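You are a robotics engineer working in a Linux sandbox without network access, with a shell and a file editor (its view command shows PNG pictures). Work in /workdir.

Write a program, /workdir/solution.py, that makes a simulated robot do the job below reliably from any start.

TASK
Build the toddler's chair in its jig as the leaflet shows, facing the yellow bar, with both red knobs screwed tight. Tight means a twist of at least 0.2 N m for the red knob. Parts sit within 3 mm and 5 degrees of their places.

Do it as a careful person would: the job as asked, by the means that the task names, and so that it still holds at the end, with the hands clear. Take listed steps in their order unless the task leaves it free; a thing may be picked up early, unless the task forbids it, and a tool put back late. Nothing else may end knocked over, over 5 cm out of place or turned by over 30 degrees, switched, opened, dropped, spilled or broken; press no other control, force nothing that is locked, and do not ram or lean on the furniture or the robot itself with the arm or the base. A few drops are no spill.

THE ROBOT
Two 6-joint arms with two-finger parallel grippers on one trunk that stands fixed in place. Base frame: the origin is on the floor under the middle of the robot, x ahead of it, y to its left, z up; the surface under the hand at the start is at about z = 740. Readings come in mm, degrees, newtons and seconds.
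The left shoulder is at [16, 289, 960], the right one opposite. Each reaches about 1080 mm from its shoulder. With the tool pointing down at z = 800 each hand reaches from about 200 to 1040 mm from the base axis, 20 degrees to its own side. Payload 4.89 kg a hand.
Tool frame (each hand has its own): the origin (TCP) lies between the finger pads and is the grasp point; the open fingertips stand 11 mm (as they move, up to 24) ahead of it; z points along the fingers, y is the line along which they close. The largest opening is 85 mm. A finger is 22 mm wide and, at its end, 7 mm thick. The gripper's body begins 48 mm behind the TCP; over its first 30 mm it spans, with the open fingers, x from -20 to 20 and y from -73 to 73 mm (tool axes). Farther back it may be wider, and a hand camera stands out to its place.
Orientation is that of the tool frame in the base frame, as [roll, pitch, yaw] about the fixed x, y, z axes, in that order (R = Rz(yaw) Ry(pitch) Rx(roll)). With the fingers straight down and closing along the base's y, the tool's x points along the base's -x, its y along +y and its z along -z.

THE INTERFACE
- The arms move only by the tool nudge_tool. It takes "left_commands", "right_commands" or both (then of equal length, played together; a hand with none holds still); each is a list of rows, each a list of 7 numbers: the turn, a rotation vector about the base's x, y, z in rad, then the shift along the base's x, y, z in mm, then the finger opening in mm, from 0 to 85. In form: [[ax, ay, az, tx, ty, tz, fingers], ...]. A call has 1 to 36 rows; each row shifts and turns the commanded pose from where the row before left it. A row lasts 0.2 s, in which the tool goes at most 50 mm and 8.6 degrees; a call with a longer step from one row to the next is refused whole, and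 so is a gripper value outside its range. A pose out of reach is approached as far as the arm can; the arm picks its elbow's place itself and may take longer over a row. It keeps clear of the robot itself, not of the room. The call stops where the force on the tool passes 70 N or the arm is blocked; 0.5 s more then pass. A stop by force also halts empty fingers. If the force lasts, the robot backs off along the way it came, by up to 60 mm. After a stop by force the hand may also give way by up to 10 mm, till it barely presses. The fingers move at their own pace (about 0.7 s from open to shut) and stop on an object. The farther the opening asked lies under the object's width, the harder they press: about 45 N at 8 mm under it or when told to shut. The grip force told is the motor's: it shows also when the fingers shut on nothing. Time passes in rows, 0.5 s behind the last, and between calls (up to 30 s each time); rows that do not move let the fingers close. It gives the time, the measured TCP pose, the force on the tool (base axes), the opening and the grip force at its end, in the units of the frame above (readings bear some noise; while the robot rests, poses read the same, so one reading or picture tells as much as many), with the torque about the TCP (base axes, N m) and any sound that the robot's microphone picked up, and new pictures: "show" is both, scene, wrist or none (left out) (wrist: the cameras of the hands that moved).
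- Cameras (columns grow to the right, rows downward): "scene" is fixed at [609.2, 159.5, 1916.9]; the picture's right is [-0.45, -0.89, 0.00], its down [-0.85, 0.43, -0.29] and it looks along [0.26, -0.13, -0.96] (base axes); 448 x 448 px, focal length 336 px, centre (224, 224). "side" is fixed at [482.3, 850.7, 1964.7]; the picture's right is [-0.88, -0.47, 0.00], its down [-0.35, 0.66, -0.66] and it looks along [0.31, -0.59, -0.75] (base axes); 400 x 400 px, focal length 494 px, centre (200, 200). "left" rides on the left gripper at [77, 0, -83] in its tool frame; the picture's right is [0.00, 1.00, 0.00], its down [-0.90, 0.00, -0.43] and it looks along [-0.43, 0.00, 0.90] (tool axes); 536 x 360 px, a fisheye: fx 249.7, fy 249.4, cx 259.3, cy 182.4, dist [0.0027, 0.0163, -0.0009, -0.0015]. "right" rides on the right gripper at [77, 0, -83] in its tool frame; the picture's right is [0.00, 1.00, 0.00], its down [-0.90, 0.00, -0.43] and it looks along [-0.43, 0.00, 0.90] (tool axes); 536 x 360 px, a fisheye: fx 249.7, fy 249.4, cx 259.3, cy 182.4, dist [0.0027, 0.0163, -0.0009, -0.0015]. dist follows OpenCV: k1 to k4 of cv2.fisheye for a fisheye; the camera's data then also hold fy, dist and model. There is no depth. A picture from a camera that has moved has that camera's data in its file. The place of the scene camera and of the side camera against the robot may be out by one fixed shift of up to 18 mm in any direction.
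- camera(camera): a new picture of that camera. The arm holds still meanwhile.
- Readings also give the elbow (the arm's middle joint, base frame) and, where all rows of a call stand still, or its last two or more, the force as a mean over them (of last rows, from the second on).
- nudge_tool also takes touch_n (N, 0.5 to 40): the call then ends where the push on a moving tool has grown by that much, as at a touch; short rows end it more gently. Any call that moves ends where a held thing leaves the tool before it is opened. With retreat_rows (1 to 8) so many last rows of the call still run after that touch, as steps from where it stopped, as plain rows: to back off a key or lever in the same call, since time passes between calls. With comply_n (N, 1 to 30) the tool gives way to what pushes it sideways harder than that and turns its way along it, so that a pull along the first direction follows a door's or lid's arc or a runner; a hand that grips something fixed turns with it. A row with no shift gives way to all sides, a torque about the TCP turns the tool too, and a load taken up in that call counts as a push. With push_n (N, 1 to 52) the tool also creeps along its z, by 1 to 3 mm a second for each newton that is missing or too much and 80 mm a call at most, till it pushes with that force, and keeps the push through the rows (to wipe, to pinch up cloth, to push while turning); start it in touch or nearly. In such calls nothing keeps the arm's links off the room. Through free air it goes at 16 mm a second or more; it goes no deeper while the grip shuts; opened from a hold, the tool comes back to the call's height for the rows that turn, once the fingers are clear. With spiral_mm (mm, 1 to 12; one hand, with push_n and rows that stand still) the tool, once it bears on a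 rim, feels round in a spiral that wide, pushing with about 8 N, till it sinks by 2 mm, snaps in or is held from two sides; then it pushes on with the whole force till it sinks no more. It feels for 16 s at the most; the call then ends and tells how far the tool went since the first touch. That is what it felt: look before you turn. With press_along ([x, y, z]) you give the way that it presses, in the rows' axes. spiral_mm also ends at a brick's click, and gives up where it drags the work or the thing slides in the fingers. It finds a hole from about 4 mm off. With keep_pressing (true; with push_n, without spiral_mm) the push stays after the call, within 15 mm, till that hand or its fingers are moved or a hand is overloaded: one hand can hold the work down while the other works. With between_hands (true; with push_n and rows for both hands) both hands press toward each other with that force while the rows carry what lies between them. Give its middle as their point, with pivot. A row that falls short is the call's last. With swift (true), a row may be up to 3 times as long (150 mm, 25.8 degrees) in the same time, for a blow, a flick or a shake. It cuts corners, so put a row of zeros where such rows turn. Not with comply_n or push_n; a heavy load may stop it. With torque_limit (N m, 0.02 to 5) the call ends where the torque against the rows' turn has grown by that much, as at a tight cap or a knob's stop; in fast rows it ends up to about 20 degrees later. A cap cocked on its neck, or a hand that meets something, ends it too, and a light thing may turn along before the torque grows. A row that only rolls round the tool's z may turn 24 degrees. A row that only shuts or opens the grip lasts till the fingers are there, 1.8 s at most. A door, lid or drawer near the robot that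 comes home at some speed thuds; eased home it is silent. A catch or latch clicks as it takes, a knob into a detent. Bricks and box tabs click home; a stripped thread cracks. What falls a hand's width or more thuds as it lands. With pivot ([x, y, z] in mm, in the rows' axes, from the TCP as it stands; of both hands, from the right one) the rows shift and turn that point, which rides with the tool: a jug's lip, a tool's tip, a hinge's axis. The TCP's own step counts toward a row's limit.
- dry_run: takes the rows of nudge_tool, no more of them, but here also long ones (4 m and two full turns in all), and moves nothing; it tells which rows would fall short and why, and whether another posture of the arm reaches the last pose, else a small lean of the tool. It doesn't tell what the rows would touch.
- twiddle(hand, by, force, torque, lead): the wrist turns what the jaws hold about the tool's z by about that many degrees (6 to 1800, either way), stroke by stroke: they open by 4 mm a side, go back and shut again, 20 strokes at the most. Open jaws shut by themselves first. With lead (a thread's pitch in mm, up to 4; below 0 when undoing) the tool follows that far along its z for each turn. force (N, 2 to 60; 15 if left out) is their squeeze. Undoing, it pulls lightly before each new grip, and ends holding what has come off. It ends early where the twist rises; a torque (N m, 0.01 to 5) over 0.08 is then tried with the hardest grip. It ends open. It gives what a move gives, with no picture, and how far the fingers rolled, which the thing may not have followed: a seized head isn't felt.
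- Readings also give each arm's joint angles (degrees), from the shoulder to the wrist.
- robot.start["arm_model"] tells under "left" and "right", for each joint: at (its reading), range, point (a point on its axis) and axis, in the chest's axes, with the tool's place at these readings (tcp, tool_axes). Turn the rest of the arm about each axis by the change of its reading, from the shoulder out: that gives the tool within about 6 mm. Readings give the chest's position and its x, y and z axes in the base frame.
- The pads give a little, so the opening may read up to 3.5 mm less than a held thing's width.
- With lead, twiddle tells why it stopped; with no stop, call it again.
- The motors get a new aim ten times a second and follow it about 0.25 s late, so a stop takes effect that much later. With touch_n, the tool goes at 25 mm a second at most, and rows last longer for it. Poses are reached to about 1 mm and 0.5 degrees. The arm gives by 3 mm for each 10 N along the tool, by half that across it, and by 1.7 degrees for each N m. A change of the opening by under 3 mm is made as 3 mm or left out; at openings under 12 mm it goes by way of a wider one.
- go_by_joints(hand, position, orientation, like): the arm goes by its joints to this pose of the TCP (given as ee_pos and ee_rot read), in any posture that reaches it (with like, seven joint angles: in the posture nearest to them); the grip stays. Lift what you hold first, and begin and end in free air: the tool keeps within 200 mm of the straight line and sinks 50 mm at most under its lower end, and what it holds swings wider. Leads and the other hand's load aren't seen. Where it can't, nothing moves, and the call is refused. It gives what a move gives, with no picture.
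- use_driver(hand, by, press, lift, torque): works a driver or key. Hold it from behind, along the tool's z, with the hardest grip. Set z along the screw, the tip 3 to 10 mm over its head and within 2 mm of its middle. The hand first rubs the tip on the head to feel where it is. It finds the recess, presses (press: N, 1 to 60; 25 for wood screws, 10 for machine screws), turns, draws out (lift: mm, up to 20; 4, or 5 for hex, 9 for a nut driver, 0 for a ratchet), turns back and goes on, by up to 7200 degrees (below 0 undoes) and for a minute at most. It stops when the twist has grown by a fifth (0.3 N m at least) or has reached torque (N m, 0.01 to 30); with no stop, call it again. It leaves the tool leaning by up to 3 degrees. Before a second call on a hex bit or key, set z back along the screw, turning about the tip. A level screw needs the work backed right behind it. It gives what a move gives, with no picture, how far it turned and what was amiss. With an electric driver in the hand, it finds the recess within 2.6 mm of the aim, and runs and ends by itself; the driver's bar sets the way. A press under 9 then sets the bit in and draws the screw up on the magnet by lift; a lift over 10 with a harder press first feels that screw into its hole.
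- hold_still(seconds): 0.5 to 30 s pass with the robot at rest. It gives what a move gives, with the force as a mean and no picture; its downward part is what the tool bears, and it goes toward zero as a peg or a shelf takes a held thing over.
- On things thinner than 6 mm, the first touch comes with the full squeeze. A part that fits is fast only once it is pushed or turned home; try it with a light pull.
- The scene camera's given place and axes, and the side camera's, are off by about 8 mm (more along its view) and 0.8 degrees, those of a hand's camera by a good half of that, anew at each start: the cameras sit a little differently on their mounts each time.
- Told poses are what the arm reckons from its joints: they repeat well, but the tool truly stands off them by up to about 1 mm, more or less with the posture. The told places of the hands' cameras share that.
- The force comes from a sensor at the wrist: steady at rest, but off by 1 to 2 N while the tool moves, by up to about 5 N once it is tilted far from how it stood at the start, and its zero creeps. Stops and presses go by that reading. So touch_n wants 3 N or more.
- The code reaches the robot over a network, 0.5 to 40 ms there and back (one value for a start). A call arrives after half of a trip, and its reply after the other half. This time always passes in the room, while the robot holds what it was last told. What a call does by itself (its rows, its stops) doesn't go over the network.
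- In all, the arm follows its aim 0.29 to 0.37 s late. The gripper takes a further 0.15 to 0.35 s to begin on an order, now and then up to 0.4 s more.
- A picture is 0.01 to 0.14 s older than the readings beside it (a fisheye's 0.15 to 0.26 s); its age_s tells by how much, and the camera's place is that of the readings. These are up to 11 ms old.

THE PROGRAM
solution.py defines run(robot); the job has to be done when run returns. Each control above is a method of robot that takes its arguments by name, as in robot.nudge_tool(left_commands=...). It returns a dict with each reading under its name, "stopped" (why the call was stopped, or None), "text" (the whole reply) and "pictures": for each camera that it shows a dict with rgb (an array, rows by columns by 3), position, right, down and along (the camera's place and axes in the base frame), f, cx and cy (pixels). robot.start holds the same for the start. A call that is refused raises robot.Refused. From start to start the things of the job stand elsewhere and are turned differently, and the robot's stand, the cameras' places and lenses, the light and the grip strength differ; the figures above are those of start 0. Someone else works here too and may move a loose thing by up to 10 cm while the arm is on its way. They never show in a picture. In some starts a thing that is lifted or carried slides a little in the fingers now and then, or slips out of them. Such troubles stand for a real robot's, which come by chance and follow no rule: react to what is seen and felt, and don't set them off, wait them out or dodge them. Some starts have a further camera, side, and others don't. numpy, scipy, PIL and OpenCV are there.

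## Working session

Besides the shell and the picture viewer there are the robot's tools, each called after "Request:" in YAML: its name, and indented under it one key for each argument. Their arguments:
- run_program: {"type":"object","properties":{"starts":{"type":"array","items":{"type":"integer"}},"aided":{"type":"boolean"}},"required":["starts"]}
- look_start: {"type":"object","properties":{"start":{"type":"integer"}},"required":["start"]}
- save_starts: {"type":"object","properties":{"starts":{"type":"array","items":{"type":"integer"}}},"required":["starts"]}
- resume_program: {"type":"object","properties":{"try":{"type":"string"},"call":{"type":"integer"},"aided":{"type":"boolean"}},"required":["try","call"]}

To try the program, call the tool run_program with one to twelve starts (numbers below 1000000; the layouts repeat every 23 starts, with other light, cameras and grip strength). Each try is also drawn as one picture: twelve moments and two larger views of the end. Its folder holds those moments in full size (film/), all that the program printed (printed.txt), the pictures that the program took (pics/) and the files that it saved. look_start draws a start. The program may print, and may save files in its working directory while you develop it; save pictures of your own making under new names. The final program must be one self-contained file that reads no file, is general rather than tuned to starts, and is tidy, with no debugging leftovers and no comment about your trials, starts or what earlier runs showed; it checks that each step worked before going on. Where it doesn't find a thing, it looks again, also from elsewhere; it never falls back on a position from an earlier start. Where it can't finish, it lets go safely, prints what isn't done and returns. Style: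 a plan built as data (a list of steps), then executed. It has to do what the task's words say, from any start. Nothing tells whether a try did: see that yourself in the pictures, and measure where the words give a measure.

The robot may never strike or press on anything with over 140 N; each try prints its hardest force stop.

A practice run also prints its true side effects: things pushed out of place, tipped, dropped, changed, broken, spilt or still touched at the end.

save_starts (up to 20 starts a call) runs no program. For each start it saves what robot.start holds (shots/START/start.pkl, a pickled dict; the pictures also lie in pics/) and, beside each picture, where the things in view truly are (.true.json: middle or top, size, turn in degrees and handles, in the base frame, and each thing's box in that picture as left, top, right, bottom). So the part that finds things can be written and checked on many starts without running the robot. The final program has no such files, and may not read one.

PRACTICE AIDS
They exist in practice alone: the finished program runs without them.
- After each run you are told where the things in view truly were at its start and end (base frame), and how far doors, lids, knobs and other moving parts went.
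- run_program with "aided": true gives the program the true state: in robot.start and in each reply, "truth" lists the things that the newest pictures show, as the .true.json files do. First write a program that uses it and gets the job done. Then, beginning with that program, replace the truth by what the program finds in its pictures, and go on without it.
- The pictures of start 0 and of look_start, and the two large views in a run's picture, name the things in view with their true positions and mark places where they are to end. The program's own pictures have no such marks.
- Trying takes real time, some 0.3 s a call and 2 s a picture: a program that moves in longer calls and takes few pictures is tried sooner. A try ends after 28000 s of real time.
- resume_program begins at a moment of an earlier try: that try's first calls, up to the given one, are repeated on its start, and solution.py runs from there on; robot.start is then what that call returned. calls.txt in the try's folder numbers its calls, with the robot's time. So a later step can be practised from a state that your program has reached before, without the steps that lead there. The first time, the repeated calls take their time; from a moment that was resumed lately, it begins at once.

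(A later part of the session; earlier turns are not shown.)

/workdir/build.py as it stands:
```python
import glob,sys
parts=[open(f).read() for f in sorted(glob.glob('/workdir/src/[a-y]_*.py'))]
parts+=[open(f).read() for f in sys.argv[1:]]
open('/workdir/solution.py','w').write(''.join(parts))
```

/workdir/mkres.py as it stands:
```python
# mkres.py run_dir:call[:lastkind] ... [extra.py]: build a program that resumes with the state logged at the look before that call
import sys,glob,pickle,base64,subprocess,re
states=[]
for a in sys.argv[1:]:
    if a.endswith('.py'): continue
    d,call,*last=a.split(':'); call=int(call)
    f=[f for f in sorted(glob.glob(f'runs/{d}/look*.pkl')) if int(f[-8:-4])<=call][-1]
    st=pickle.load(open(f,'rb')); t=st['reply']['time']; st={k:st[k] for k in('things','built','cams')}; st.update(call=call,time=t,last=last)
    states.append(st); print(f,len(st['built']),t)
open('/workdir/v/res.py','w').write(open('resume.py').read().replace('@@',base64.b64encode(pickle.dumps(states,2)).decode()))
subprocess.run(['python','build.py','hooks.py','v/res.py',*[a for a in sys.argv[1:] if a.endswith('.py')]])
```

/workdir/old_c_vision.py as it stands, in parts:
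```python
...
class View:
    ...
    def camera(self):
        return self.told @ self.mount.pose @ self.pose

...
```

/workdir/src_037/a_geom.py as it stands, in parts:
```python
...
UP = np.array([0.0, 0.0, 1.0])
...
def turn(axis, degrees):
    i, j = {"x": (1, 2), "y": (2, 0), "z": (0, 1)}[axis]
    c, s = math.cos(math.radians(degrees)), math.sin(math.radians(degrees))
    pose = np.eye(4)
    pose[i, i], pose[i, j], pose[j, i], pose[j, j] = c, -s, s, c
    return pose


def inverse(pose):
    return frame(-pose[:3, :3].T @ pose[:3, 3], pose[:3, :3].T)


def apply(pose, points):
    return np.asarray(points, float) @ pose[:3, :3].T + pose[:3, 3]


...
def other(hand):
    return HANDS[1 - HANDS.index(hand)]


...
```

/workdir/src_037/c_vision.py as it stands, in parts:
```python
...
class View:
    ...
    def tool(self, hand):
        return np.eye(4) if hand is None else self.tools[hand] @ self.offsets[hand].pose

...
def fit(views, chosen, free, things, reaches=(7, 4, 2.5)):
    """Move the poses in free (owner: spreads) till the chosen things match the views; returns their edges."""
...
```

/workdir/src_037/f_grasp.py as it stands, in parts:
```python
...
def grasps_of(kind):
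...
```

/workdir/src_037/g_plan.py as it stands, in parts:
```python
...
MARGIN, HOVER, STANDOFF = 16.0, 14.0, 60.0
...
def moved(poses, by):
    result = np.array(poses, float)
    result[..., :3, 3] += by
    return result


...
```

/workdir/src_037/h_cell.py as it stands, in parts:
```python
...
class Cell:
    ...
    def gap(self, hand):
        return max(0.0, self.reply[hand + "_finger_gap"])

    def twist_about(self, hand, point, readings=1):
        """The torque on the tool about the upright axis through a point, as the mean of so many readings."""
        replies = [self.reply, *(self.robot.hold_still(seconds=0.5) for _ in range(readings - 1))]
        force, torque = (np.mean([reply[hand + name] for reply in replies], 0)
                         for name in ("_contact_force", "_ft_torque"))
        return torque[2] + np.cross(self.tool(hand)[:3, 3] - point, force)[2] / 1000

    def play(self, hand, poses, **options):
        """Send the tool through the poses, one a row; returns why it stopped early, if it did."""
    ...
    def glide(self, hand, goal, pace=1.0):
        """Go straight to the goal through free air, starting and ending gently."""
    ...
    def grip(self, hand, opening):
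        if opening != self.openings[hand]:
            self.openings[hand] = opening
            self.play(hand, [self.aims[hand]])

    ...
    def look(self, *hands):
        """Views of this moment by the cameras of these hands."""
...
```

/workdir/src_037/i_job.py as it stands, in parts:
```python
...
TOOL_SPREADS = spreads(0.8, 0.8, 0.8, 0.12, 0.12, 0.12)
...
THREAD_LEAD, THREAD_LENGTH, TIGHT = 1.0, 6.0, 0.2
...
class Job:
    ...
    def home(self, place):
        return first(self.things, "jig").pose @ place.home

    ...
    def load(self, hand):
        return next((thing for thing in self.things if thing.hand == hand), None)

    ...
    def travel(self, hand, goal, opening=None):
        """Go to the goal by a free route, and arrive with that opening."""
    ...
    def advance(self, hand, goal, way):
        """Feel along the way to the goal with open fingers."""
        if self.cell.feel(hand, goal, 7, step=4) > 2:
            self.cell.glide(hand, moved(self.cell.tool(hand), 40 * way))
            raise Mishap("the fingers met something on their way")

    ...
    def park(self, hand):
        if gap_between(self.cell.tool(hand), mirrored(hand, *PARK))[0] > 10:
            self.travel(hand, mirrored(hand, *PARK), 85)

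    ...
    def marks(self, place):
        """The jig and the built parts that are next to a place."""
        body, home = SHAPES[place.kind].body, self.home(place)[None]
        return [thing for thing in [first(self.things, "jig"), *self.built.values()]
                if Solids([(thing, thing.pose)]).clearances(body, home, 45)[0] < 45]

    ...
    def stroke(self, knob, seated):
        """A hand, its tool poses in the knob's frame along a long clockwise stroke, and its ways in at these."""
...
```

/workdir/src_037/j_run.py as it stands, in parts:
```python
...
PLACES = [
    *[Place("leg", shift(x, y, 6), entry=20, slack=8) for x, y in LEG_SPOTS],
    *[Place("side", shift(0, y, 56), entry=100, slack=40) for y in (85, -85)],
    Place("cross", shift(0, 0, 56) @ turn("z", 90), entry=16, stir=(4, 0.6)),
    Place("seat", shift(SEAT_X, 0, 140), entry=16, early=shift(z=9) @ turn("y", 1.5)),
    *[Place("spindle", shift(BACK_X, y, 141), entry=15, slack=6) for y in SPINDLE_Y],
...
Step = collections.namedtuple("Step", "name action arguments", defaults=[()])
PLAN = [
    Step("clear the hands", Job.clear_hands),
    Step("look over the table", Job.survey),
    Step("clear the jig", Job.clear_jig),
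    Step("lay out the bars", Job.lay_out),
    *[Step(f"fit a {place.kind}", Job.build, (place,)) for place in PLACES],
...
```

Request:
run_program:
  starts: [323,324,325,326,327,328,329,330,331,332,333,334]

```text
start 323: the program ran to its end; ended at 1856 s after 899 calls; force stops 0; side effects: none; picture: runs/038_start323/film.png
truly, at the start (base frame, mm): turned chair leg middle [844.0, -168.0, 823.0], turned -90.0 degrees; turned chair leg middle [844.0, -234.0, 823.0], turned -90.0 degrees; turned chair leg middle [844.0, -300.0, 823.0], turned -90.0 degrees; turned chair leg middle [844.0, -366.0, 823.0], turned -90.0 degrees; bored side stretcher middle [676.0, -239.0, 748.0], turned -94.0 degrees; bored side stretcher middle [774.0, -240.0, 748.0], turned -84.0 degrees; notched cross stretcher middle [1032.0, 314.0, 748.0], turned -91.0 degrees; bored chair seat middle [790.0, 290.0, 770.0], turned -90.0 degrees; square back post middle [916.0, -168.0, 852.0], turned -90.0 degrees; square back post middle [916.0, -234.0, 852.0], turned -90.0 degrees; round back spindle middle [916.0, -305.0, 837.0], turned -90.0 degrees; round back spindle middle [916.0, -367.0, 837.0], turned -90.0 degrees; round back spindle middle [916.0, -429.0, 837.0], turned -90.0 degrees; thick top rail middle [961.0, 232.0, 757.0], turned -102.0 degrees; red knob middle [868.0, -431.0, 774.0], turned -68.0 degrees; red knob middle [820.0, -418.0, 774.0], turned -90.0 degrees
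truly, at the end (base frame, mm): turned chair leg middle [870.0, 85.0, 821.0], turned -89.0 degrees; turned chair leg middle [730.0, -85.0, 821.0], turned -82.0 degrees; turned chair leg middle [730.0, 85.0, 821.0], turned -90.0 degrees; turned chair leg middle [870.0, -85.0, 821.0], turned -95.0 degrees; bored side stretcher middle [800.0, 85.0, 804.0], turned 0.0 degrees; bored side stretcher middle [800.0, -85.0, 804.0], turned 0.0 degrees; notched cross stretcher middle [800.0, 0.0, 804.0], turned -90.0 degrees; bored chair seat middle [810.0, 0.0, 888.0], turned -90.0 degrees; square back post middle [901.0, -96.0, 986.0], turned -92.0 degrees; square back post middle [901.0, 96.0, 986.0], turned -92.0 degrees; round back spindle middle [901.0, -48.0, 971.0], turned -75.0 degrees; round back spindle middle [901.0, 0.0, 971.0], turned -75.0 degrees; round back spindle middle [901.0, 48.0, 971.0], turned -90.0 degrees; thick top rail middle [901.0, 0.0, 1063.0], turned -90.0 degrees; red knob middle [901.0, -96.0, 1092.0], turned -102.0 degrees; red knob middle [901.0, 96.0, 1092.0], turned -124.0 degrees
The chair is built.

start 324: the program ran to its end; ended at 2177 s after 1130 calls; force stops 0; side effects: none; picture: runs/038_start324/film.png
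truly, at the start (base frame, mm): turned chair leg middle [844.0, -68.0, 823.0], turned -90.0 degrees; turned chair leg middle [844.0, -134.0, 823.0], turned -90.0 degrees; turned chair leg middle [844.0, -200.0, 823.0], turned -90.0 degrees; turned chair leg middle [844.0, -266.0, 823.0], turned -90.0 degrees; bored side stretcher middle [655.0, -133.0, 748.0], turned 88.0 degrees; bored side stretcher middle [724.0, -185.0, 748.0], turned -92.0 degrees; notched cross stretcher middle [1051.0, 385.0, 748.0], turned -87.0 degrees; bored chair seat middle [790.0, 390.0, 770.0], turned -90.0 degrees; square back post middle [916.0, -68.0, 852.0], turned -90.0 degrees; square back post middle [916.0, -134.0, 852.0], turned -90.0 degrees; round back spindle middle [916.0, -205.0, 837.0], turned -90.0 degrees; round back spindle middle [916.0, -267.0, 837.0], turned -90.0 degrees; round back spindle middle [916.0, -329.0, 837.0], turned -90.0 degrees; thick top rail middle [958.0, 414.0, 757.0], turned -79.0 degrees; red knob middle [860.0, -311.0, 774.0], turned -89.0 degrees; red knob middle [809.0, -333.0, 774.0], turned -94.0 degrees
truly, at the end (base frame, mm): turned chair leg middle [870.0, 185.0, 821.0], turned -90.0 degrees; turned chair leg middle [870.0, 15.0, 821.0], turned -95.0 degrees; turned chair leg middle [730.0, 185.0, 821.0], turned -93.0 degrees; turned chair leg middle [730.0, 15.0, 821.0], turned -95.0 degrees; bored side stretcher middle [800.0, 185.0, 804.0], turned 0.0 degrees; bored side stretcher middle [800.0, 15.0, 804.0], turned 180.0 degrees; notched cross stretcher middle [800.0, 100.0, 804.0], turned -90.0 degrees; bored chair seat middle [810.0, 100.0, 888.0], turned -90.0 degrees; square back post middle [901.0, 196.0, 986.0], turned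 -92.0 degrees; square back post middle [901.0, 4.0, 986.0], turned -92.0 degrees; round back spindle middle [901.0, 52.0, 971.0], turned -76.0 degrees; round back spindle middle [901.0, 100.0, 971.0], turned -83.0 degrees; round back spindle middle [901.0, 148.0, 971.0], turned -91.0 degrees; thick top rail middle [901.0, 100.0, 1063.0], turned -90.0 degrees; red knob middle [901.0, 196.0, 1092.0], turned -119.0 degrees; red knob middle [901.0, 4.0, 1092.0], turned -130.0 degrees
lay out the bars: the fingers met something on their way
The chair is built.

start 325: the program ran to its end; ended at 2009 s after 1024 calls; force stops 0; side effects: none; picture: runs/038_start325/film.png
truly, at the start (base frame, mm): turned chair leg middle [844.0, -118.0, 823.0], turned -90.0 degrees; turned chair leg middle [844.0, -184.0, 823.0], turned -90.0 degrees; turned chair leg middle [844.0, -250.0, 823.0], turned -90.0 degrees; turned chair leg middle [844.0, -316.0, 823.0], turned -90.0 degrees; bored side stretcher middle [645.0, -287.0, 748.0], turned 105.0 degrees; bored side stretcher middle [727.0, -233.0, 748.0], turned -88.0 degrees; notched cross stretcher middle [1040.0, 367.0, 748.0], turned -93.0 degrees; bored chair seat middle [790.0, 340.0, 770.0], turned -90.0 degrees; square back post middle [916.0, -118.0, 852.0], turned -90.0 degrees; square back post middle [916.0, -184.0, 852.0], turned -90.0 degrees; round back spindle middle [916.0, -255.0, 837.0], turned -90.0 degrees; round back spindle middle [916.0, -317.0, 837.0], turned -90.0 degrees; round back spindle middle [916.0, -379.0, 837.0], turned -90.0 degrees; thick top rail middle [948.0, 297.0, 757.0], turned -99.0 degrees; red knob middle [844.0, -382.0, 774.0], turned -90.0 degrees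; red knob middle [784.0, -382.0, 774.0], turned -90.0 degrees
truly, at the end (base frame, mm): turned chair leg middle [870.0, 135.0, 821.0], turned -87.0 degrees; turned chair leg middle [870.0, -35.0, 821.0], turned -82.0 degrees; turned chair leg middle [730.0, -35.0, 821.0], turned -102.0 degrees; turned chair leg middle [730.0, 135.0, 821.0], turned -79.0 degrees; bored side stretcher middle [800.0, 135.0, 804.0], turned 180.0 degrees; bored side stretcher middle [800.0, -35.0, 804.0], turned 0.0 degrees; notched cross stretcher middle [800.0, 50.0, 804.0], turned -90.0 degrees; bored chair seat middle [810.0, 50.0, 888.0], turned -90.0 degrees; square back post middle [901.0, 146.0, 986.0], turned -92.0 degrees; square back post middle [901.0, -46.0, 986.0], turned -92.0 degrees; round back spindle middle [901.0, 2.0, 971.0], turned -82.0 degrees; round back spindle middle [901.0, 50.0, 971.0], turned -75.0 degrees; round back spindle middle [901.0, 98.0, 971.0], turned -90.0 degrees; thick top rail middle [901.0, 50.0, 1063.0], turned -90.0 degrees; red knob middle [901.0, -46.0, 1092.0], turned -124.0 degrees; red knob middle [901.0, 146.0, 1092.0], turned -108.0 degrees
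The chair is built.

start 326: the program ran to its end; ended at 2064 s after 981 calls; force stops 0; side effects: none; picture: runs/038_start326/film.png
truly, at the start (base frame, mm): turned chair leg middle [844.0, -118.0, 823.0], turned -90.0 degrees; turned chair leg middle [844.0, -184.0, 823.0], turned -90.0 degrees; turned chair leg middle [844.0, -250.0, 823.0], turned -90.0 degrees; turned chair leg middle [844.0, -316.0, 823.0], turned -90.0 degrees; bored side stretcher middle [646.0, 61.0, 748.0], turned 93.0 degrees; bored side stretcher middle [696.0, -213.0, 748.0], turned -61.0 degrees; notched cross stretcher middle [1031.0, 398.0, 748.0], turned 98.0 degrees; bored chair seat middle [790.0, 340.0, 770.0], turned -90.0 degrees; square back post middle [916.0, -118.0, 852.0], turned -90.0 degrees; square back post middle [916.0, -184.0, 852.0], turned -90.0 degrees; round back spindle middle [916.0, -255.0, 837.0], turned -90.0 degrees; round back spindle middle [916.0, -317.0, 837.0], turned -90.0 degrees; round back spindle middle [916.0, -379.0, 837.0], turned -90.0 degrees; thick top rail middle [1046.0, 18.0, 757.0], turned 173.0 degrees; red knob middle [865.0, -364.0, 774.0], turned -91.0 degrees; red knob middle [807.0, -390.0, 774.0], turned -79.0 degrees
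truly, at the end (base frame, mm): turned chair leg middle [870.0, 135.0, 821.0], turned -90.0 degrees; turned chair leg middle [870.0, -35.0, 821.0], turned -97.0 degrees; turned chair leg middle [730.0, -35.0, 821.0], turned -93.0 degrees; turned chair leg middle [730.0, 135.0, 821.0], turned -88.0 degrees; bored side stretcher middle [800.0, -35.0, 804.0], turned 0.0 degrees; bored side stretcher middle [800.0, 135.0, 804.0], turned 0.0 degrees; notched cross stretcher middle [800.0, 50.0, 804.0], turned 90.0 degrees; bored chair seat middle [810.0, 50.0, 888.0], turned -90.0 degrees; square back post middle [901.0, -46.0, 986.0], turned -92.0 degrees; square back post middle [901.0, 146.0, 986.0], turned -92.0 degrees; round back spindle middle [901.0, 2.0, 971.0], turned -75.0 degrees; round back spindle middle [901.0, 50.0, 971.0], turned -74.0 degrees; round back spindle middle [901.0, 98.0, 971.0], turned -88.0 degrees; thick top rail middle [901.0, 50.0, 1063.0], turned 90.0 degrees; red knob middle [901.0, 146.0, 1092.0], turned -110.0 degrees; red knob middle [901.0, -46.0, 1092.0], turned -116.0 degrees
fit a post: the arm fell short
The chair is built.

start 327: the program ran to its end; ended at 1742 s after 809 calls; force stops 0; side effects: none; picture: runs/038_start327/film.png
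truly, at the start (base frame, mm): turned chair leg middle [844.0, -118.0, 823.0], turned -90.0 degrees; turned chair leg middle [844.0, -184.0, 823.0], turned -90.0 degrees; turned chair leg middle [844.0, -250.0, 823.0], turned -90.0 degrees; turned chair leg middle [844.0, -316.0, 823.0], turned -90.0 degrees; bored side stretcher middle [647.0, -404.0, 748.0], turned 92.0 degrees; bored side stretcher middle [713.0, -165.0, 748.0], turned -140.0 degrees; notched cross stretcher middle [981.0, 384.0, 748.0], turned -107.0 degrees; bored chair seat middle [790.0, 340.0, 770.0], turned -90.0 degrees; square back post middle [916.0, -118.0, 852.0], turned -90.0 degrees; square back post middle [916.0, -184.0, 852.0], turned -90.0 degrees; round back spindle middle [916.0, -255.0, 837.0], turned -90.0 degrees; round back spindle middle [916.0, -317.0, 837.0], turned -90.0 degrees; round back spindle middle [916.0, -379.0, 837.0], turned -90.0 degrees; thick top rail middle [919.0, 180.0, 757.0], turned 171.0 degrees; red knob middle [827.0, -386.0, 774.0], turned -94.0 degrees; red knob middle [874.0, -365.0, 774.0], turned -93.0 degrees
truly, at the end (base frame, mm): turned chair leg middle [870.0, 135.0, 821.0], turned -90.0 degrees; turned chair leg middle [870.0, -35.0, 821.0], turned -94.0 degrees; turned chair leg middle [730.0, -35.0, 821.0], turned -92.0 degrees; turned chair leg middle [730.0, 135.0, 821.0], turned -89.0 degrees; bored side stretcher middle [800.0, -35.0, 804.0], turned 180.0 degrees; bored side stretcher middle [800.0, 135.0, 804.0], turned -180.0 degrees; notched cross stretcher middle [800.0, 50.0, 804.0], turned -90.0 degrees; bored chair seat middle [810.0, 50.0, 888.0], turned -90.0 degrees; square back post middle [901.0, 146.0, 986.0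], turned -92.0 degrees; square back post middle [901.0, -46.0, 986.0], turned -92.0 degrees; round back spindle middle [901.0, 2.0, 971.0], turned -74.0 degrees; round back spindle middle [901.0, 50.0, 971.0], turned -75.0 degrees; round back spindle middle [901.0, 98.0, 971.0], turned -90.0 degrees; thick top rail middle [901.0, 50.0, 1063.0], turned 90.0 degrees; red knob middle [901.0, 146.0, 1092.0], turned -106.0 degrees; red knob middle [901.0, -46.0, 1092.0], turned -131.0 degrees
The chair is built.

start 328: the program ran to its end; ended at 1739 s after 850 calls; force stops 0; side effects: none; picture: runs/038_start328/film.png
truly, at the start (base frame, mm): turned chair leg middle [844.0, -18.0, 823.0], turned -90.0 degrees; turned chair leg middle [844.0, -84.0, 823.0], turned -90.0 degrees; turned chair leg middle [844.0, -150.0, 823.0], turned -90.0 degrees; turned chair leg middle [844.0, -216.0, 823.0], turned -90.0 degrees; bored side stretcher middle [714.0, -295.0, 748.0], turned -40.0 degrees; bored side stretcher middle [669.0, -85.0, 748.0], turned -178.0 degrees; notched cross stretcher middle [941.0, 419.0, 748.0], turned 96.0 degrees; bored chair seat middle [790.0, 440.0, 770.0], turned -90.0 degrees; square back post middle [916.0, -18.0, 852.0], turned -90.0 degrees; square back post middle [916.0, -84.0, 852.0], turned -90.0 degrees; round back spindle middle [916.0, -155.0, 837.0], turned -90.0 degrees; round back spindle middle [916.0, -217.0, 837.0], turned -90.0 degrees; round back spindle middle [916.0, -279.0, 837.0], turned -90.0 degrees; thick top rail middle [1051.0, 69.0, 757.0], turned 144.0 degrees; red knob middle [869.0, -268.0, 774.0], turned -79.0 degrees; red knob middle [797.0, -296.0, 774.0], turned -88.0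 degrees
truly, at the end (base frame, mm): turned chair leg middle [870.0, 235.0, 821.0], turned -86.0 degrees; turned chair leg middle [870.0, 65.0, 821.0], turned -94.0 degrees; turned chair leg middle [730.0, 235.0, 821.0], turned -99.0 degrees; turned chair leg middle [730.0, 65.0, 821.0], turned -93.0 degrees; bored side stretcher middle [800.0, 65.0, 804.0], turned 0.0 degrees; bored side stretcher middle [800.0, 235.0, 804.0], turned 180.0 degrees; notched cross stretcher middle [800.0, 150.0, 804.0], turned 90.0 degrees; bored chair seat middle [810.0, 150.0, 888.0], turned -90.0 degrees; square back post middle [901.0, 54.0, 986.0], turned -92.0 degrees; square back post middle [901.0, 246.0, 986.0], turned -92.0 degrees; round back spindle middle [901.0, 102.0, 971.0], turned -75.0 degrees; round back spindle middle [901.0, 150.0, 971.0], turned -75.0 degrees; round back spindle middle [901.0, 198.0, 971.0], turned -90.0 degrees; thick top rail middle [901.0, 150.0, 1063.0], turned 90.0 degrees; red knob middle [901.0, 54.0, 1092.0], turned -101.0 degrees; red knob middle [901.0, 246.0, 1092.0], turned -117.0 degrees
The chair is built.

start 329: the program ran to its end; ended at 1671 s after 803 calls; force stops 0; side effects: none; picture: runs/038_start329/film.png
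truly, at the start (base frame, mm): turned chair leg middle [844.0, -118.0, 823.0], turned -90.0 degrees; turned chair leg middle [844.0, -184.0, 823.0], turned -90.0 degrees; turned chair leg middle [844.0, -250.0, 823.0], turned -90.0 degrees; turned chair leg middle [844.0, -316.0, 823.0], turned -90.0 degrees; bored side stretcher middle [667.0, -120.0, 748.0], turned 114.0 degrees; bored side stretcher middle [682.0, -481.0, 748.0], turned 147.0 degrees; notched cross stretcher middle [1024.0, 404.0, 748.0], turned 103.0 degrees; bored chair seat middle [790.0, 340.0, 770.0], turned -90.0 degrees; square back post middle [916.0, -118.0, 852.0], turned -90.0 degrees; square back post middle [916.0, -184.0, 852.0], turned -90.0 degrees; round back spindle middle [916.0, -255.0, 837.0], turned -90.0 degrees; round back spindle middle [916.0, -317.0, 837.0], turned -90.0 degrees; round back spindle middle [916.0, -379.0, 837.0], turned -90.0 degrees; thick top rail middle [935.0, 312.0, 757.0], turned -91.0 degrees; red knob middle [844.0, -382.0, 774.0], turned -90.0 degrees; red knob middle [798.0, -390.0, 774.0], turned -94.0 degrees
truly, at the end (base frame, mm): turned chair leg middle [870.0, 135.0, 821.0], turned -93.0 degrees; turned chair leg middle [870.0, -35.0, 821.0], turned -101.0 degrees; turned chair leg middle [730.0, -35.0, 821.0], turned -94.0 degrees; turned chair leg middle [730.0, 135.0, 821.0], turned -92.0 degrees; bored side stretcher middle [800.0, 135.0, 804.0], turned -180.0 degrees; bored side stretcher middle [800.0, -35.0, 804.0], turned 180.0 degrees; notched cross stretcher middle [800.0, 50.0, 804.0], turned 90.0 degrees; bored chair seat middle [810.0, 50.0, 888.0], turned -90.0 degrees; square back post middle [901.0, 146.0, 986.0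], turned -92.0 degrees; square back post middle [901.0, -46.0, 986.0], turned -92.0 degrees; round back spindle middle [901.0, 2.0, 971.0], turned -75.0 degrees; round back spindle middle [901.0, 50.0, 971.0], turned -76.0 degrees; round back spindle middle [901.0, 98.0, 971.0], turned -90.0 degrees; thick top rail middle [901.0, 50.0, 1063.0], turned -90.0 degrees; red knob middle [901.0, -46.0, 1092.0], turned -130.0 degrees; red knob middle [901.0, 146.0, 1092.0], turned -116.0 degrees
The chair is built.

start 330: the program ran to its end; ended at 2060 s after 972 calls; force stops 0; side effects: none; picture: runs/038_start330/film.png
truly, at the start (base frame, mm): turned chair leg middle [844.0, -118.0, 823.0], turned -90.0 degrees; turned chair leg middle [844.0, -184.0, 823.0], turned -90.0 degrees; turned chair leg middle [844.0, -250.0, 823.0], turned -90.0 degrees; turned chair leg middle [844.0, -316.0, 823.0], turned -90.0 degrees; bored side stretcher middle [685.0, -321.0, 748.0], turned -95.0 degrees; bored side stretcher middle [689.0, -139.0, 748.0], turned -43.0 degrees; notched cross stretcher middle [1001.0, 429.0, 748.0], turned -109.0 degrees; bored chair seat middle [790.0, 340.0, 770.0], turned -90.0 degrees; square back post middle [916.0, -118.0, 852.0], turned -90.0 degrees; square back post middle [916.0, -184.0, 852.0], turned -90.0 degrees; round back spindle middle [916.0, -255.0, 837.0], turned -90.0 degrees; round back spindle middle [916.0, -317.0, 837.0], turned -90.0 degrees; round back spindle middle [916.0, -379.0, 837.0], turned -90.0 degrees; thick top rail middle [1061.0, 66.0, 757.0], turned 146.0 degrees; red knob middle [844.0, -382.0, 774.0], turned -90.0 degrees; red knob middle [798.0, -392.0, 774.0], turned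 -85.0 degrees
truly, at the end (base frame, mm): turned chair leg middle [870.0, 135.0, 821.0], turned -89.0 degrees; turned chair leg middle [870.0, -35.0, 821.0], turned -91.0 degrees; turned chair leg middle [730.0, -35.0, 821.0], turned -86.0 degrees; turned chair leg middle [730.0, 135.0, 821.0], turned -89.0 degrees; bored side stretcher middle [800.0, -35.0, 804.0], turned -180.0 degrees; bored side stretcher middle [800.0, 135.0, 804.0], turned 0.0 degrees; notched cross stretcher middle [800.0, 50.0, 804.0], turned -90.0 degrees; bored chair seat middle [810.0, 50.0, 888.0], turned -90.0 degrees; square back post middle [901.0, 146.0, 986.0], turned -92.0 degrees; square back post middle [901.0, -46.0, 986.0], turned -92.0 degrees; round back spindle middle [901.0, 2.0, 971.0], turned -75.0 degrees; round back spindle middle [901.0, 50.0, 971.0], turned -73.0 degrees; round back spindle middle [901.0, 98.0, 971.0], turned -90.0 degrees; thick top rail middle [901.0, 50.0, 1063.0], turned 90.0 degrees; red knob middle [901.0, -46.0, 1092.0], turned -111.0 degrees; red knob middle [901.0, 146.0, 1092.0], turned -101.0 degrees
fit a side: the fingers met something on their way
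fit a seat: the part slipped out of the fingers
The chair is built.

start 331: the program ran to its end; ended at 1770 s after 839 calls; force stops 0; side effects: none; picture: runs/038_start331/film.png
truly, at the start (base frame, mm): turned chair leg middle [844.0, -168.0, 823.0], turned -90.0 degrees; turned chair leg middle [844.0, -234.0, 823.0], turned -90.0 degrees; turned chair leg middle [844.0, -300.0, 823.0], turned -90.0 degrees; turned chair leg middle [844.0, -366.0, 823.0], turned -90.0 degrees; bored side stretcher middle [703.0, -534.0, 748.0], turned 9.0 degrees; bored side stretcher middle [736.0, -275.0, 748.0], turned -102.0 degrees; notched cross stretcher middle [975.0, 58.0, 748.0], turned 70.0 degrees; bored chair seat middle [790.0, 290.0, 770.0], turned -90.0 degrees; square back post middle [916.0, -168.0, 852.0], turned -90.0 degrees; square back post middle [916.0, -234.0, 852.0], turned -90.0 degrees; round back spindle middle [916.0, -305.0, 837.0], turned -90.0 degrees; round back spindle middle [916.0, -367.0, 837.0], turned -90.0 degrees; round back spindle middle [916.0, -429.0, 837.0], turned -90.0 degrees; thick top rail middle [966.0, 307.0, 757.0], turned -85.0 degrees; red knob middle [843.0, -433.0, 774.0], turned -95.0 degrees; red knob middle [784.0, -432.0, 774.0], turned -90.0 degrees
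truly, at the end (base frame, mm): turned chair leg middle [870.0, 85.0, 821.0], turned -90.0 degrees; turned chair leg middle [730.0, -85.0, 821.0], turned -92.0 degrees; turned chair leg middle [730.0, 85.0, 821.0], turned -89.0 degrees; turned chair leg middle [870.0, -85.0, 821.0], turned -92.0 degrees; bored side stretcher middle [800.0, 85.0, 804.0], turned 0.0 degrees; bored side stretcher middle [800.0, -85.0, 804.0], turned 180.0 degrees; notched cross stretcher middle [800.0, 0.0, 804.0], turned 90.0 degrees; bored chair seat middle [810.0, 0.0, 888.0], turned -90.0 degrees; square back post middle [901.0, -96.0, 986.0], turned -92.0 degrees; square back post middle [901.0, 96.0, 986.0], turned -92.0 degrees; round back spindle middle [901.0, -48.0, 971.0], turned -75.0 degrees; round back spindle middle [901.0, 0.0, 971.0], turned -75.0 degrees; round back spindle middle [901.0, 48.0, 971.0], turned -90.0 degrees; thick top rail middle [901.0, 0.0, 1063.0], turned -90.0 degrees; red knob middle [901.0, 96.0, 1092.0], turned -126.0 degrees; red knob middle [901.0, -96.0, 1092.0], turned -127.0 degrees
The chair is built.

start 332: the program ran to its end; ended at 2228 s after 977 calls; force stops 0; side effects: none; picture: runs/038_start332/film.png
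truly, at the start (base frame, mm): turned chair leg middle [844.0, -168.0, 823.0], turned -90.0 degrees; turned chair leg middle [844.0, -234.0, 823.0], turned -90.0 degrees; turned chair leg middle [844.0, -300.0, 823.0], turned -90.0 degrees; turned chair leg middle [844.0, -366.0, 823.0], turned -90.0 degrees; bored side stretcher middle [646.0, -105.0, 748.0], turned 78.0 degrees; bored side stretcher middle [1031.0, -370.0, 748.0], turned -117.0 degrees; notched cross stretcher middle [1006.0, 237.0, 748.0], turned -90.0 degrees; bored chair seat middle [790.0, 290.0, 770.0], turned -90.0 degrees; square back post middle [916.0, -168.0, 852.0], turned -90.0 degrees; square back post middle [916.0, -234.0, 852.0], turned -90.0 degrees; round back spindle middle [916.0, -305.0, 837.0], turned -90.0 degrees; round back spindle middle [916.0, -367.0, 837.0], turned -90.0 degrees; round back spindle middle [916.0, -429.0, 837.0], turned -90.0 degrees; thick top rail middle [945.0, 340.0, 757.0], turned -97.0 degrees; red knob middle [850.0, -417.0, 774.0], turned -86.0 degrees; red knob middle [802.0, -441.0, 774.0], turned -86.0 degrees
truly, at the end (base frame, mm): turned chair leg middle [870.0, 85.0, 821.0], turned -80.0 degrees; turned chair leg middle [870.0, -85.0, 821.0], turned -97.0 degrees; turned chair leg middle [730.0, -85.0, 821.0], turned -103.0 degrees; turned chair leg middle [730.0, 85.0, 821.0], turned -88.0 degrees; bored side stretcher middle [800.0, 85.0, 804.0], turned 0.0 degrees; bored side stretcher middle [800.0, -85.0, 804.0], turned 180.0 degrees; notched cross stretcher middle [800.0, 0.0, 804.0], turned -90.0 degrees; bored chair seat middle [810.0, 0.0, 888.0], turned -90.0 degrees; square back post middle [901.0, 96.0, 986.0], turned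 -92.0 degrees; square back post middle [901.0, -96.0, 986.0], turned -92.0 degrees; round back spindle middle [901.0, -48.0, 971.0], turned -74.0 degrees; round back spindle middle [901.0, 0.0, 971.0], turned -74.0 degrees; round back spindle middle [901.0, 48.0, 971.0], turned -90.0 degrees; thick top rail middle [901.0, 0.0, 1063.0], turned -90.0 degrees; red knob middle [901.0, -96.0, 1092.0], turned -119.0 degrees; red knob middle [901.0, 96.0, 1092.0], turned -121.0 degrees
lay out the bars: the part slipped out of the fingers
fit a leg: the part slipped out of the fingers
The chair is built.

start 333: the program ran to its end; ended at 2185 s after 1142 calls; force stops 0; side effects: none; picture: runs/038_start333/film.png
truly, at the start (base frame, mm): turned chair leg middle [844.0, -168.0, 823.0], turned -90.0 degrees; turned chair leg middle [844.0, -234.0, 823.0], turned -90.0 degrees; turned chair leg middle [844.0, -300.0, 823.0], turned -90.0 degrees; turned chair leg middle [844.0, -366.0, 823.0], turned -90.0 degrees; bored side stretcher middle [703.0, -321.0, 748.0], turned 129.0 degrees; bored side stretcher middle [633.0, -85.0, 748.0], turned 101.0 degrees; notched cross stretcher middle [1046.0, -35.0, 748.0], turned -21.0 degrees; bored chair seat middle [790.0, 290.0, 770.0], turned -90.0 degrees; square back post middle [916.0, -168.0, 852.0], turned -90.0 degrees; square back post middle [916.0, -234.0, 852.0], turned -90.0 degrees; round back spindle middle [916.0, -305.0, 837.0], turned -90.0 degrees; round back spindle middle [916.0, -367.0, 837.0], turned -90.0 degrees; round back spindle middle [916.0, -429.0, 837.0], turned -90.0 degrees; thick top rail middle [961.0, 354.0, 757.0], turned -87.0 degrees; red knob middle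 [874.0, -444.0, 774.0], turned -92.0 degrees; red knob middle [784.0, -432.0, 774.0], turned -90.0 degrees
truly, at the end (base frame, mm): turned chair leg middle [870.0, 85.0, 821.0], turned -79.0 degrees; turned chair leg middle [730.0, -85.0, 821.0], turned -93.0 degrees; turned chair leg middle [730.0, 85.0, 821.0], turned -80.0 degrees; turned chair leg middle [870.0, -85.0, 821.0], turned -91.0 degrees; bored side stretcher middle [800.0, -85.0, 804.0], turned -180.0 degrees; bored side stretcher middle [800.0, 85.0, 804.0], turned 180.0 degrees; notched cross stretcher middle [800.0, 0.0, 804.0], turned -90.0 degrees; bored chair seat middle [810.0, 0.0, 888.0], turned -90.0 degrees; square back post middle [901.0, -96.0, 986.0], turned -92.0 degrees; square back post middle [901.0, 96.0, 986.0], turned -92.0 degrees; round back spindle middle [901.0, -48.0, 971.0], turned -75.0 degrees; round back spindle middle [901.0, 0.0, 971.0], turned -76.0 degrees; round back spindle middle [901.0, 48.0, 971.0], turned -99.0 degrees; thick top rail middle [901.0, 0.0, 1063.0], turned -90.0 degrees; red knob middle [901.0, -96.0, 1092.0], turned -126.0 degrees; red knob middle [901.0, 96.0, 1092.0], turned -119.0 degrees
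The chair is built.

start 334: the program ran to its end; ended at 2214 s after 1075 calls; force stops 0; side effects: none; picture: runs/038_start334/film.png
truly, at the start (base frame, mm): turned chair leg middle [844.0, -118.0, 823.0], turned -90.0 degrees; turned chair leg middle [844.0, -184.0, 823.0], turned -90.0 degrees; turned chair leg middle [844.0, -250.0, 823.0], turned -90.0 degrees; turned chair leg middle [844.0, -316.0, 823.0], turned -90.0 degrees; bored side stretcher middle [650.0, -195.0, 748.0], turned -79.0 degrees; bored side stretcher middle [1038.0, -142.0, 748.0], turned 179.0 degrees; notched cross stretcher middle [935.0, 439.0, 748.0], turned -88.0 degrees; bored chair seat middle [790.0, 340.0, 770.0], turned -90.0 degrees; square back post middle [916.0, -118.0, 852.0], turned -90.0 degrees; square back post middle [916.0, -184.0, 852.0], turned -90.0 degrees; round back spindle middle [916.0, -255.0, 837.0], turned -90.0 degrees; round back spindle middle [916.0, -317.0, 837.0], turned -90.0 degrees; round back spindle middle [916.0, -379.0, 837.0], turned -90.0 degrees; thick top rail middle [1048.0, 51.0, 757.0], turned -104.0 degrees; red knob middle [854.0, -370.0, 774.0], turned -88.0 degrees; red knob middle [791.0, -396.0, 774.0], turned -83.0 degrees
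truly, at the end (base frame, mm): turned chair leg middle [870.0, 135.0, 821.0], turned 82.0 degrees; turned chair leg middle [870.0, -35.0, 821.0], turned -98.0 degrees; turned chair leg middle [730.0, -35.0, 821.0], turned -80.0 degrees; turned chair leg middle [730.0, 135.0, 821.0], turned -100.0 degrees; bored side stretcher middle [800.0, 135.0, 804.0], turned 0.0 degrees; bored side stretcher middle [800.0, -35.0, 804.0], turned -180.0 degrees; notched cross stretcher middle [800.0, 50.0, 804.0], turned -90.0 degrees; bored chair seat middle [810.0, 50.0, 888.0], turned -90.0 degrees; square back post middle [901.0, -46.0, 986.0], turned -92.0 degrees; square back post middle [901.0, 146.0, 986.0], turned -92.0 degrees; round back spindle middle [901.0, 2.0, 971.0], turned -76.0 degrees; round back spindle middle [901.0, 50.0, 971.0], turned -73.0 degrees; round back spindle middle [901.0, 98.0, 971.0], turned -90.0 degrees; thick top rail middle [901.0, 50.0, 1063.0], turned -90.0 degrees; red knob middle [901.0, -46.0, 1092.0], turned -122.0 degrees; red knob middle [901.0, 146.0, 1092.0], turned -89.0 degrees
fit a leg: the leg is not seen in the fingers
clear the hands: the leg slipped out
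clear the hands: the leg is not where it was
The chair is built.
```

```bash
cd /workdir; cp -r src src_038; cat > t/gf.py <<'E'
import glob,pickle,numpy as np
for d in sorted(glob.glob('runs/037_*')+['runs/031_start65','runs/031_start66','runs/031_start67']):
    F={'left':[],'right':[]}
    for f in sorted(glob.glob(d+'/look*.pkl')):
        if int(f[-8:-4])%3: continue
        st=pickle.load(open(f,'rb'))
        for t in st['things']:
            if t[2]: F[t[2]].append(st['reply'][t[2]+'_finger_force'])
    n=open(d+'/log.txt').read().count('TWIST')//2
    print(d[5:],{h:(round(np.median(v),1),len(v)) for h,v in F.items() if v},n)
E
./py t/gf.py; for s in 323 324 325 328 330 333 334; do echo -n "$s: "; tail -n +500 runs/038_start$s/calls.txt | grep -c hold_still; done; cat resume.py
```

```text
031_start65 {'left': (np.float64(28.7), 6), 'right': (np.float64(28.6), 5)} 23
031_start66 {'left': (np.float64(20.8), 5), 'right': (np.float64(20.9), 8)} 22
031_start67 {'left': (np.float64(23.8), 6), 'right': (np.float64(23.7), 5)} 20
037_start205 {'left': (np.float64(38.7), 8), 'right': (np.float64(38.7), 10)} 10
037_start212 {'left': (np.float64(36.5), 3), 'right': (np.float64(36.8), 6)} 10
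037_start213 {'left': (np.float64(36.8), 11), 'right': (np.float64(36.9), 6)} 14
037_start214 {'left': (np.float64(27.0), 5), 'right': (np.float64(26.6), 8)} 24
037_start215 {'left': (np.float64(43.3), 5), 'right': (np.float64(43.7), 10)} 10
037_start216 {'left': (np.float64(22.9), 2), 'right': (np.float64(23.0), 6)} 21
037_start217 {'left': (np.float64(41.6), 4), 'right': (np.float64(41.7), 9)} 14
037_start218 {'left': (np.float64(34.7), 4), 'right': (np.float64(34.6), 9)} 9
037_start219 {'left': (np.float64(32.9), 5), 'right': (np.float64(32.9), 7)} 17
037_start220 {'left': (np.float64(21.9), 4), 'right': (np.float64(22.1), 9)} 14
037_start221 {'left': (np.float64(29.3), 1), 'right': (np.float64(28.9), 11)} 11
037_start222 {'left': (np.float64(44.7), 2), 'right': (np.float64(44.8), 10)} 12
323: 120
324: 232
325: 200
328: 96
330: 88
333: 232
334: 168


# ---- resume from a logged state ----
_STATES = pickle.loads(__import__("base64").b64decode("@@"))
def _restore(self, r, robot):
    st = min(_STATES, key=lambda st: abs(st["time"] - robot.start["time"]))
    self.things = [Thing(k, p, None if sol is None else Shape([Solid(a, b, c, False, False) for a, b, c in sol]), h) for k, p, h, sol in st["things"]]
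    self.built = {PLACES[i]: self.things[j] for i, j in st["built"].items()}
    for h, (p, c) in st["cams"].items(): self.cell.cameras[h].pose = p; self.cell.cameras[h].table_colour = c
    self.surveys = 1; _N[0] = st["call"]
    if st["last"]: PLAN[:] = PLAN[:1 + max(k for k, s in enumerate(PLAN) if s.name == "fit a " + st["last"][0])]
_wrap(Job, "__init__", _restore)
```

```bash
cd /workdir && grep -n -A3 "STEP tighten" runs/037_start216/log.txt | cut -c1-150; grep -n -B4 "STEP tighten" runs/037_start216/log.txt | head -5 | cut -c1-150; cat > x3.py <<'E'


# ---- knob experiment ----
def _tighten(self, place):
    knob, cell, opening = self.built[place], self.cell, grasps_of("knob")[0].opening
    seated = moved(self.home(place), -THREAD_LENGTH * UP)
    hand, stations, ways = self.stroke(knob, seated)
    self.park(other(hand))
    self.travel(hand, moved(knob.pose @ stations[-1], STANDOFF * ways[-1]), opening)
    view, = cell.look(hand)
    fit([view], self.marks(place), {view.offsets[hand]: TOOL_SPREADS}, self.things, (5, 3))
    knob.pose = moved(knob.pose, (apply(view.tools[hand] @ inverse(view.tool(hand)), self.home(place)[:3, 3]) - knob.pose[:3, 3]) * (1, 1, 0))
    cell.glide(hand, moved(knob.pose @ stations[-1], 40 * ways[-1]))
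    self.advance(hand, knob.pose @ stations[-1], ways[-1])
    total, last = [0.0], [None]
    def truth():
        T = [t for t in cell.robot.camera(camera=hand)["truth"] if t["name"] == "red knob" and abs(t["centre"][1] - knob.pose[1, 3]) < 20]
        if not T: return None
        if last[0] is not None: total[0] += (last[0] - T[0]["yaw"] + 180) % 360 - 180
        last[0] = T[0]["yaw"]; knob.pose[2, 3] = seated[2, 3] + max(0, 6 - total[0] / 360)
        return total[0] - 2160, T[0]["centre"][2]
    at = lambda a, s=stations[0]: knob.pose @ turn("z", -a) @ s
    def go(a, b, step=7.5, s=stations[0], **k):
        n = max(1, math.ceil(abs(b - a) / step)); cell.play(hand, [at(x, s) for x in np.linspace(a, b, n + 1)[1:]] + [at(b, s)], **k)
    span = 15 * (len(stations) - 1); truth(); go(span, 0)
    while total[0] < 2160 - 25:
        by = min(span, 2160 - 20 - total[0]); cell.grip(hand, 10); go(0, by); cell.grip(hand, opening); go(by, 0); say("X coarse", truth())
    def reading(n=8): return cell.twist_about(hand, knob.pose[:3, 3], n)
    for k in range(16):
        cell.grip(hand, 10); f = cell.reply[hand + "_finger_force"]; go(0, 6); held = reading(); g = cell.gap(hand); cell.grip(hand, opening); idle = reading(); go(6, 0)
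        say("X fine", truth(), "twist %.3f" % (held - idle), "force", f, "gap", g)
    for name, shut, step in (("slow10", 10, 3), ("slow0", 0, 3), ("fast10", 10, 8), ("fast0", 0, 8), ("slow0", 0, 3), ("swift", 0, 24), ("swift", 0, 24)):
        cell.grip(hand, shut); f = cell.reply[hand + "_finger_force"]; go(0, span, step, **({"swift": True} if step > 9 else {})); held = reading(); cell.grip(hand, opening); idle = reading(); go(span, 0)
        say("X", name, truth(), "twist %.3f" % (held - idle), "force", f)
    idle = []
    for a in range(0, 91, 5): go(max(a - 5, 0), a); idle.append(reading(4))
    go(90, 0); cell.grip(hand, 0); row = []
    for a, i in zip(range(0, 91, 5), idle): go(max(a - 5, 0), a); row.append("%.2f/%.1f" % (reading(4) - i, cell.gap(hand)))
    cell.grip(hand, opening); go(90, 0); say("X profile", truth(), *row)
    for k in range(6):
        cell.grip(hand, 10); go(0, -6); held = reading(); cell.grip(hand, opening); idle = reading(); go(-6, 0)
        say("X undo", truth(), "twist %.3f" % (held - idle))
    cell.glide(hand, moved(cell.tool(hand), STANDOFF * ways[0]), 0.5)
PLAN[:] = [Step("tighten", _tighten, (PLACES[-2],))]
E
```

```text
581:STEP tighten a knob call 454 real 1074 cpu 123 cams ['[0.5 1.1 0. ] rpy[-0.3  0.2 -0.6]', '[-1.4 -0.1  2.7] rpy[ 0.4  0.  -0.4]']
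582-    #455 1061s r 18  [ 560.2 -479.6 1120.1] rpy[ 179.6   10.3 -179.6] dev [0.2 0.4 0.1] [ 0.39 -0.3   0.47] F [1.1, 1.1, 0.0] T [-0.13, 0.16, -0.0
583-    #456 1062s r 1  [ 560.2 -479.6 1120.1] rpy[ 179.6   10.2 -179.9] dev [0. 0. 0.] [-0.   0.1 -0.3] F [1.0, 1.6, 0.1] T [-0.2, 0.16, -0.03] g 85.
584-    #457 1064s l 1  [ 876.2   37.5 1167.9] rpy[-179.6  -59.9  -80.5] dev [0.  0.1 0.1] [ 0.  -0.  -0.1] F [-2.2, -2.3, 1.5] T [0.38, -0.17, 0.39] 
--
798:STEP tighten a knob call 736 real 1695 cpu 124 cams ['[0.5 1.1 0. ] rpy[-0.3  0.2 -0.6]', '[-1.4 -0.1  2.7] rpy[ 0.4  0.  -0.4]']
799-    #737 1509s l 19  [ 559.9  479.5 1119.5] rpy[180.   10.  179.9] dev [-0.1 -0.5 -0.5] [ 0.  -0.  -0.1] F [-0.5, 0.2, 0.0] T [-0.02, -0.06, -0.01
800-    #738 1511s l 1  [ 559.9  479.5 1119.6] rpy[180.   10.  179.9] dev [0.  0.  0.1] [0. 0. 0.] F [-0.3, 0.3, -0.1] T [-0.04, -0.05, -0.01] g 85.2 
801-    #739 1512s r 1  [ 560.4 -479.5 1120.1] rpy[ 179.6   10.2 -179.9] dev [0.2 0.1 0. ] [-0.   0.1 -0.3] F [-0.4, 0.0, -0.3] T [0.01, -0.06, 0.01] 
577-    #451 1054s r 1  [ 892.6  -98.  1109.7] rpy[ 179.8   52.7 -165.3] dev [-0.5 -0.2 -0.2] [-0.13  0.38  0.  ] F [2.1, 0.0, 0.9] T [-0.06, 0.26, 0.
578-    #452 1056s r 7  [ 846.1 -110.4 1145.8] rpy[ 179.8   52.7 -165.3] dev [-0.6 -0.2 -0. ] [-0.13  0.38  0.  ] F [2.2, 0.4, 0.2] T [-0.04, 0.2, 0.0
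579-    look0454 ('left', 'right')
580-  is_at True 0.87/122 [ 0.3 -0.   0.3] rpy[-0.   0.2  0. ]
581:STEP tighten a knob call 454 real 1074 cpu 123 cams ['[0.5 1.1 0. ] rpy[-0.3  0.2 -0.6]', '[-1.4 -0.1  2.7] rpy[ 0.4  0.  -0.4]']
```

```bash
cd /workdir && sed -n 452,457p runs/037_start216/calls.txt; python mkres.py 037_start216:455 x3.py
```

```text
452 1056.3 s nudge_tool
453 1056.3 s camera
454 1056.4 s camera
455 1061.0 s nudge_tool
456 1062.4 s nudge_tool
457 1063.9 s nudge_tool
runs/037_start216/look0454.pkl 15 1056.3
```

Request:
resume_program:
  try: "037_start216"
  call: 455
  aided: true

```text
start 216: the program ran to its end; ended at 2057 s after 822 calls; force stops 0; side effects: none; picture: runs/039_start216/film.png
truly, at the start (base frame, mm): turned chair leg middle [844.0, -168.0, 823.0], turned -90.0 degrees; turned chair leg middle [844.0, -234.0, 823.0], turned -90.0 degrees; turned chair leg middle [844.0, -300.0, 823.0], turned -90.0 degrees; turned chair leg middle [844.0, -366.0, 823.0], turned -90.0 degrees; bored side stretcher middle [703.0, -534.0, 748.0], turned 9.0 degrees; bored side stretcher middle [736.0, -275.0, 748.0], turned -102.0 degrees; notched cross stretcher middle [975.0, 58.0, 748.0], turned 70.0 degrees; bored chair seat middle [790.0, 290.0, 770.0], turned -90.0 degrees; square back post middle [916.0, -168.0, 852.0], turned -90.0 degrees; square back post middle [916.0, -234.0, 852.0], turned -90.0 degrees; round back spindle middle [916.0, -305.0, 837.0], turned -90.0 degrees; round back spindle middle [916.0, -367.0, 837.0], turned -90.0 degrees; round back spindle middle [916.0, -429.0, 837.0], turned -90.0 degrees; thick top rail middle [966.0, 307.0, 757.0], turned -85.0 degrees; red knob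 middle [843.0, -433.0, 774.0], turned -95.0 degrees; red knob middle [784.0, -432.0, 774.0], turned -90.0 degrees
truly, at the end (base frame, mm): turned chair leg middle [870.0, 85.0, 821.0], turned -83.0 degrees; turned chair leg middle [730.0, -85.0, 821.0], turned -88.0 degrees; turned chair leg middle [730.0, 85.0, 821.0], turned -92.0 degrees; turned chair leg middle [870.0, -85.0, 821.0], turned -96.0 degrees; bored side stretcher middle [800.0, 85.0, 804.0], turned 0.0 degrees; bored side stretcher middle [800.0, -85.0, 804.0], turned -180.0 degrees; notched cross stretcher middle [800.0, 0.0, 804.0], turned 90.0 degrees; bored chair seat middle [810.0, -1.0, 888.0], turned -90.0 degrees; square back post middle [901.0, -96.0, 986.0], turned -90.0 degrees; square back post middle [901.0, 96.0, 986.0], turned -92.0 degrees; round back spindle middle [901.0, -49.0, 971.0], turned -75.0 degrees; round back spindle middle [901.0, 0.0, 971.0], turned -76.0 degrees; round back spindle middle [901.0, 48.0, 971.0], turned -93.0 degrees; thick top rail middle [901.0, -1.0, 1063.0], turned -90.0 degrees; red knob middle [901.0, 96.0, 1092.0], turned -127.0 degrees; red knob middle [901.0, -96.0, 1098.0], turned -91.0 degrees
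The chair is built.
```

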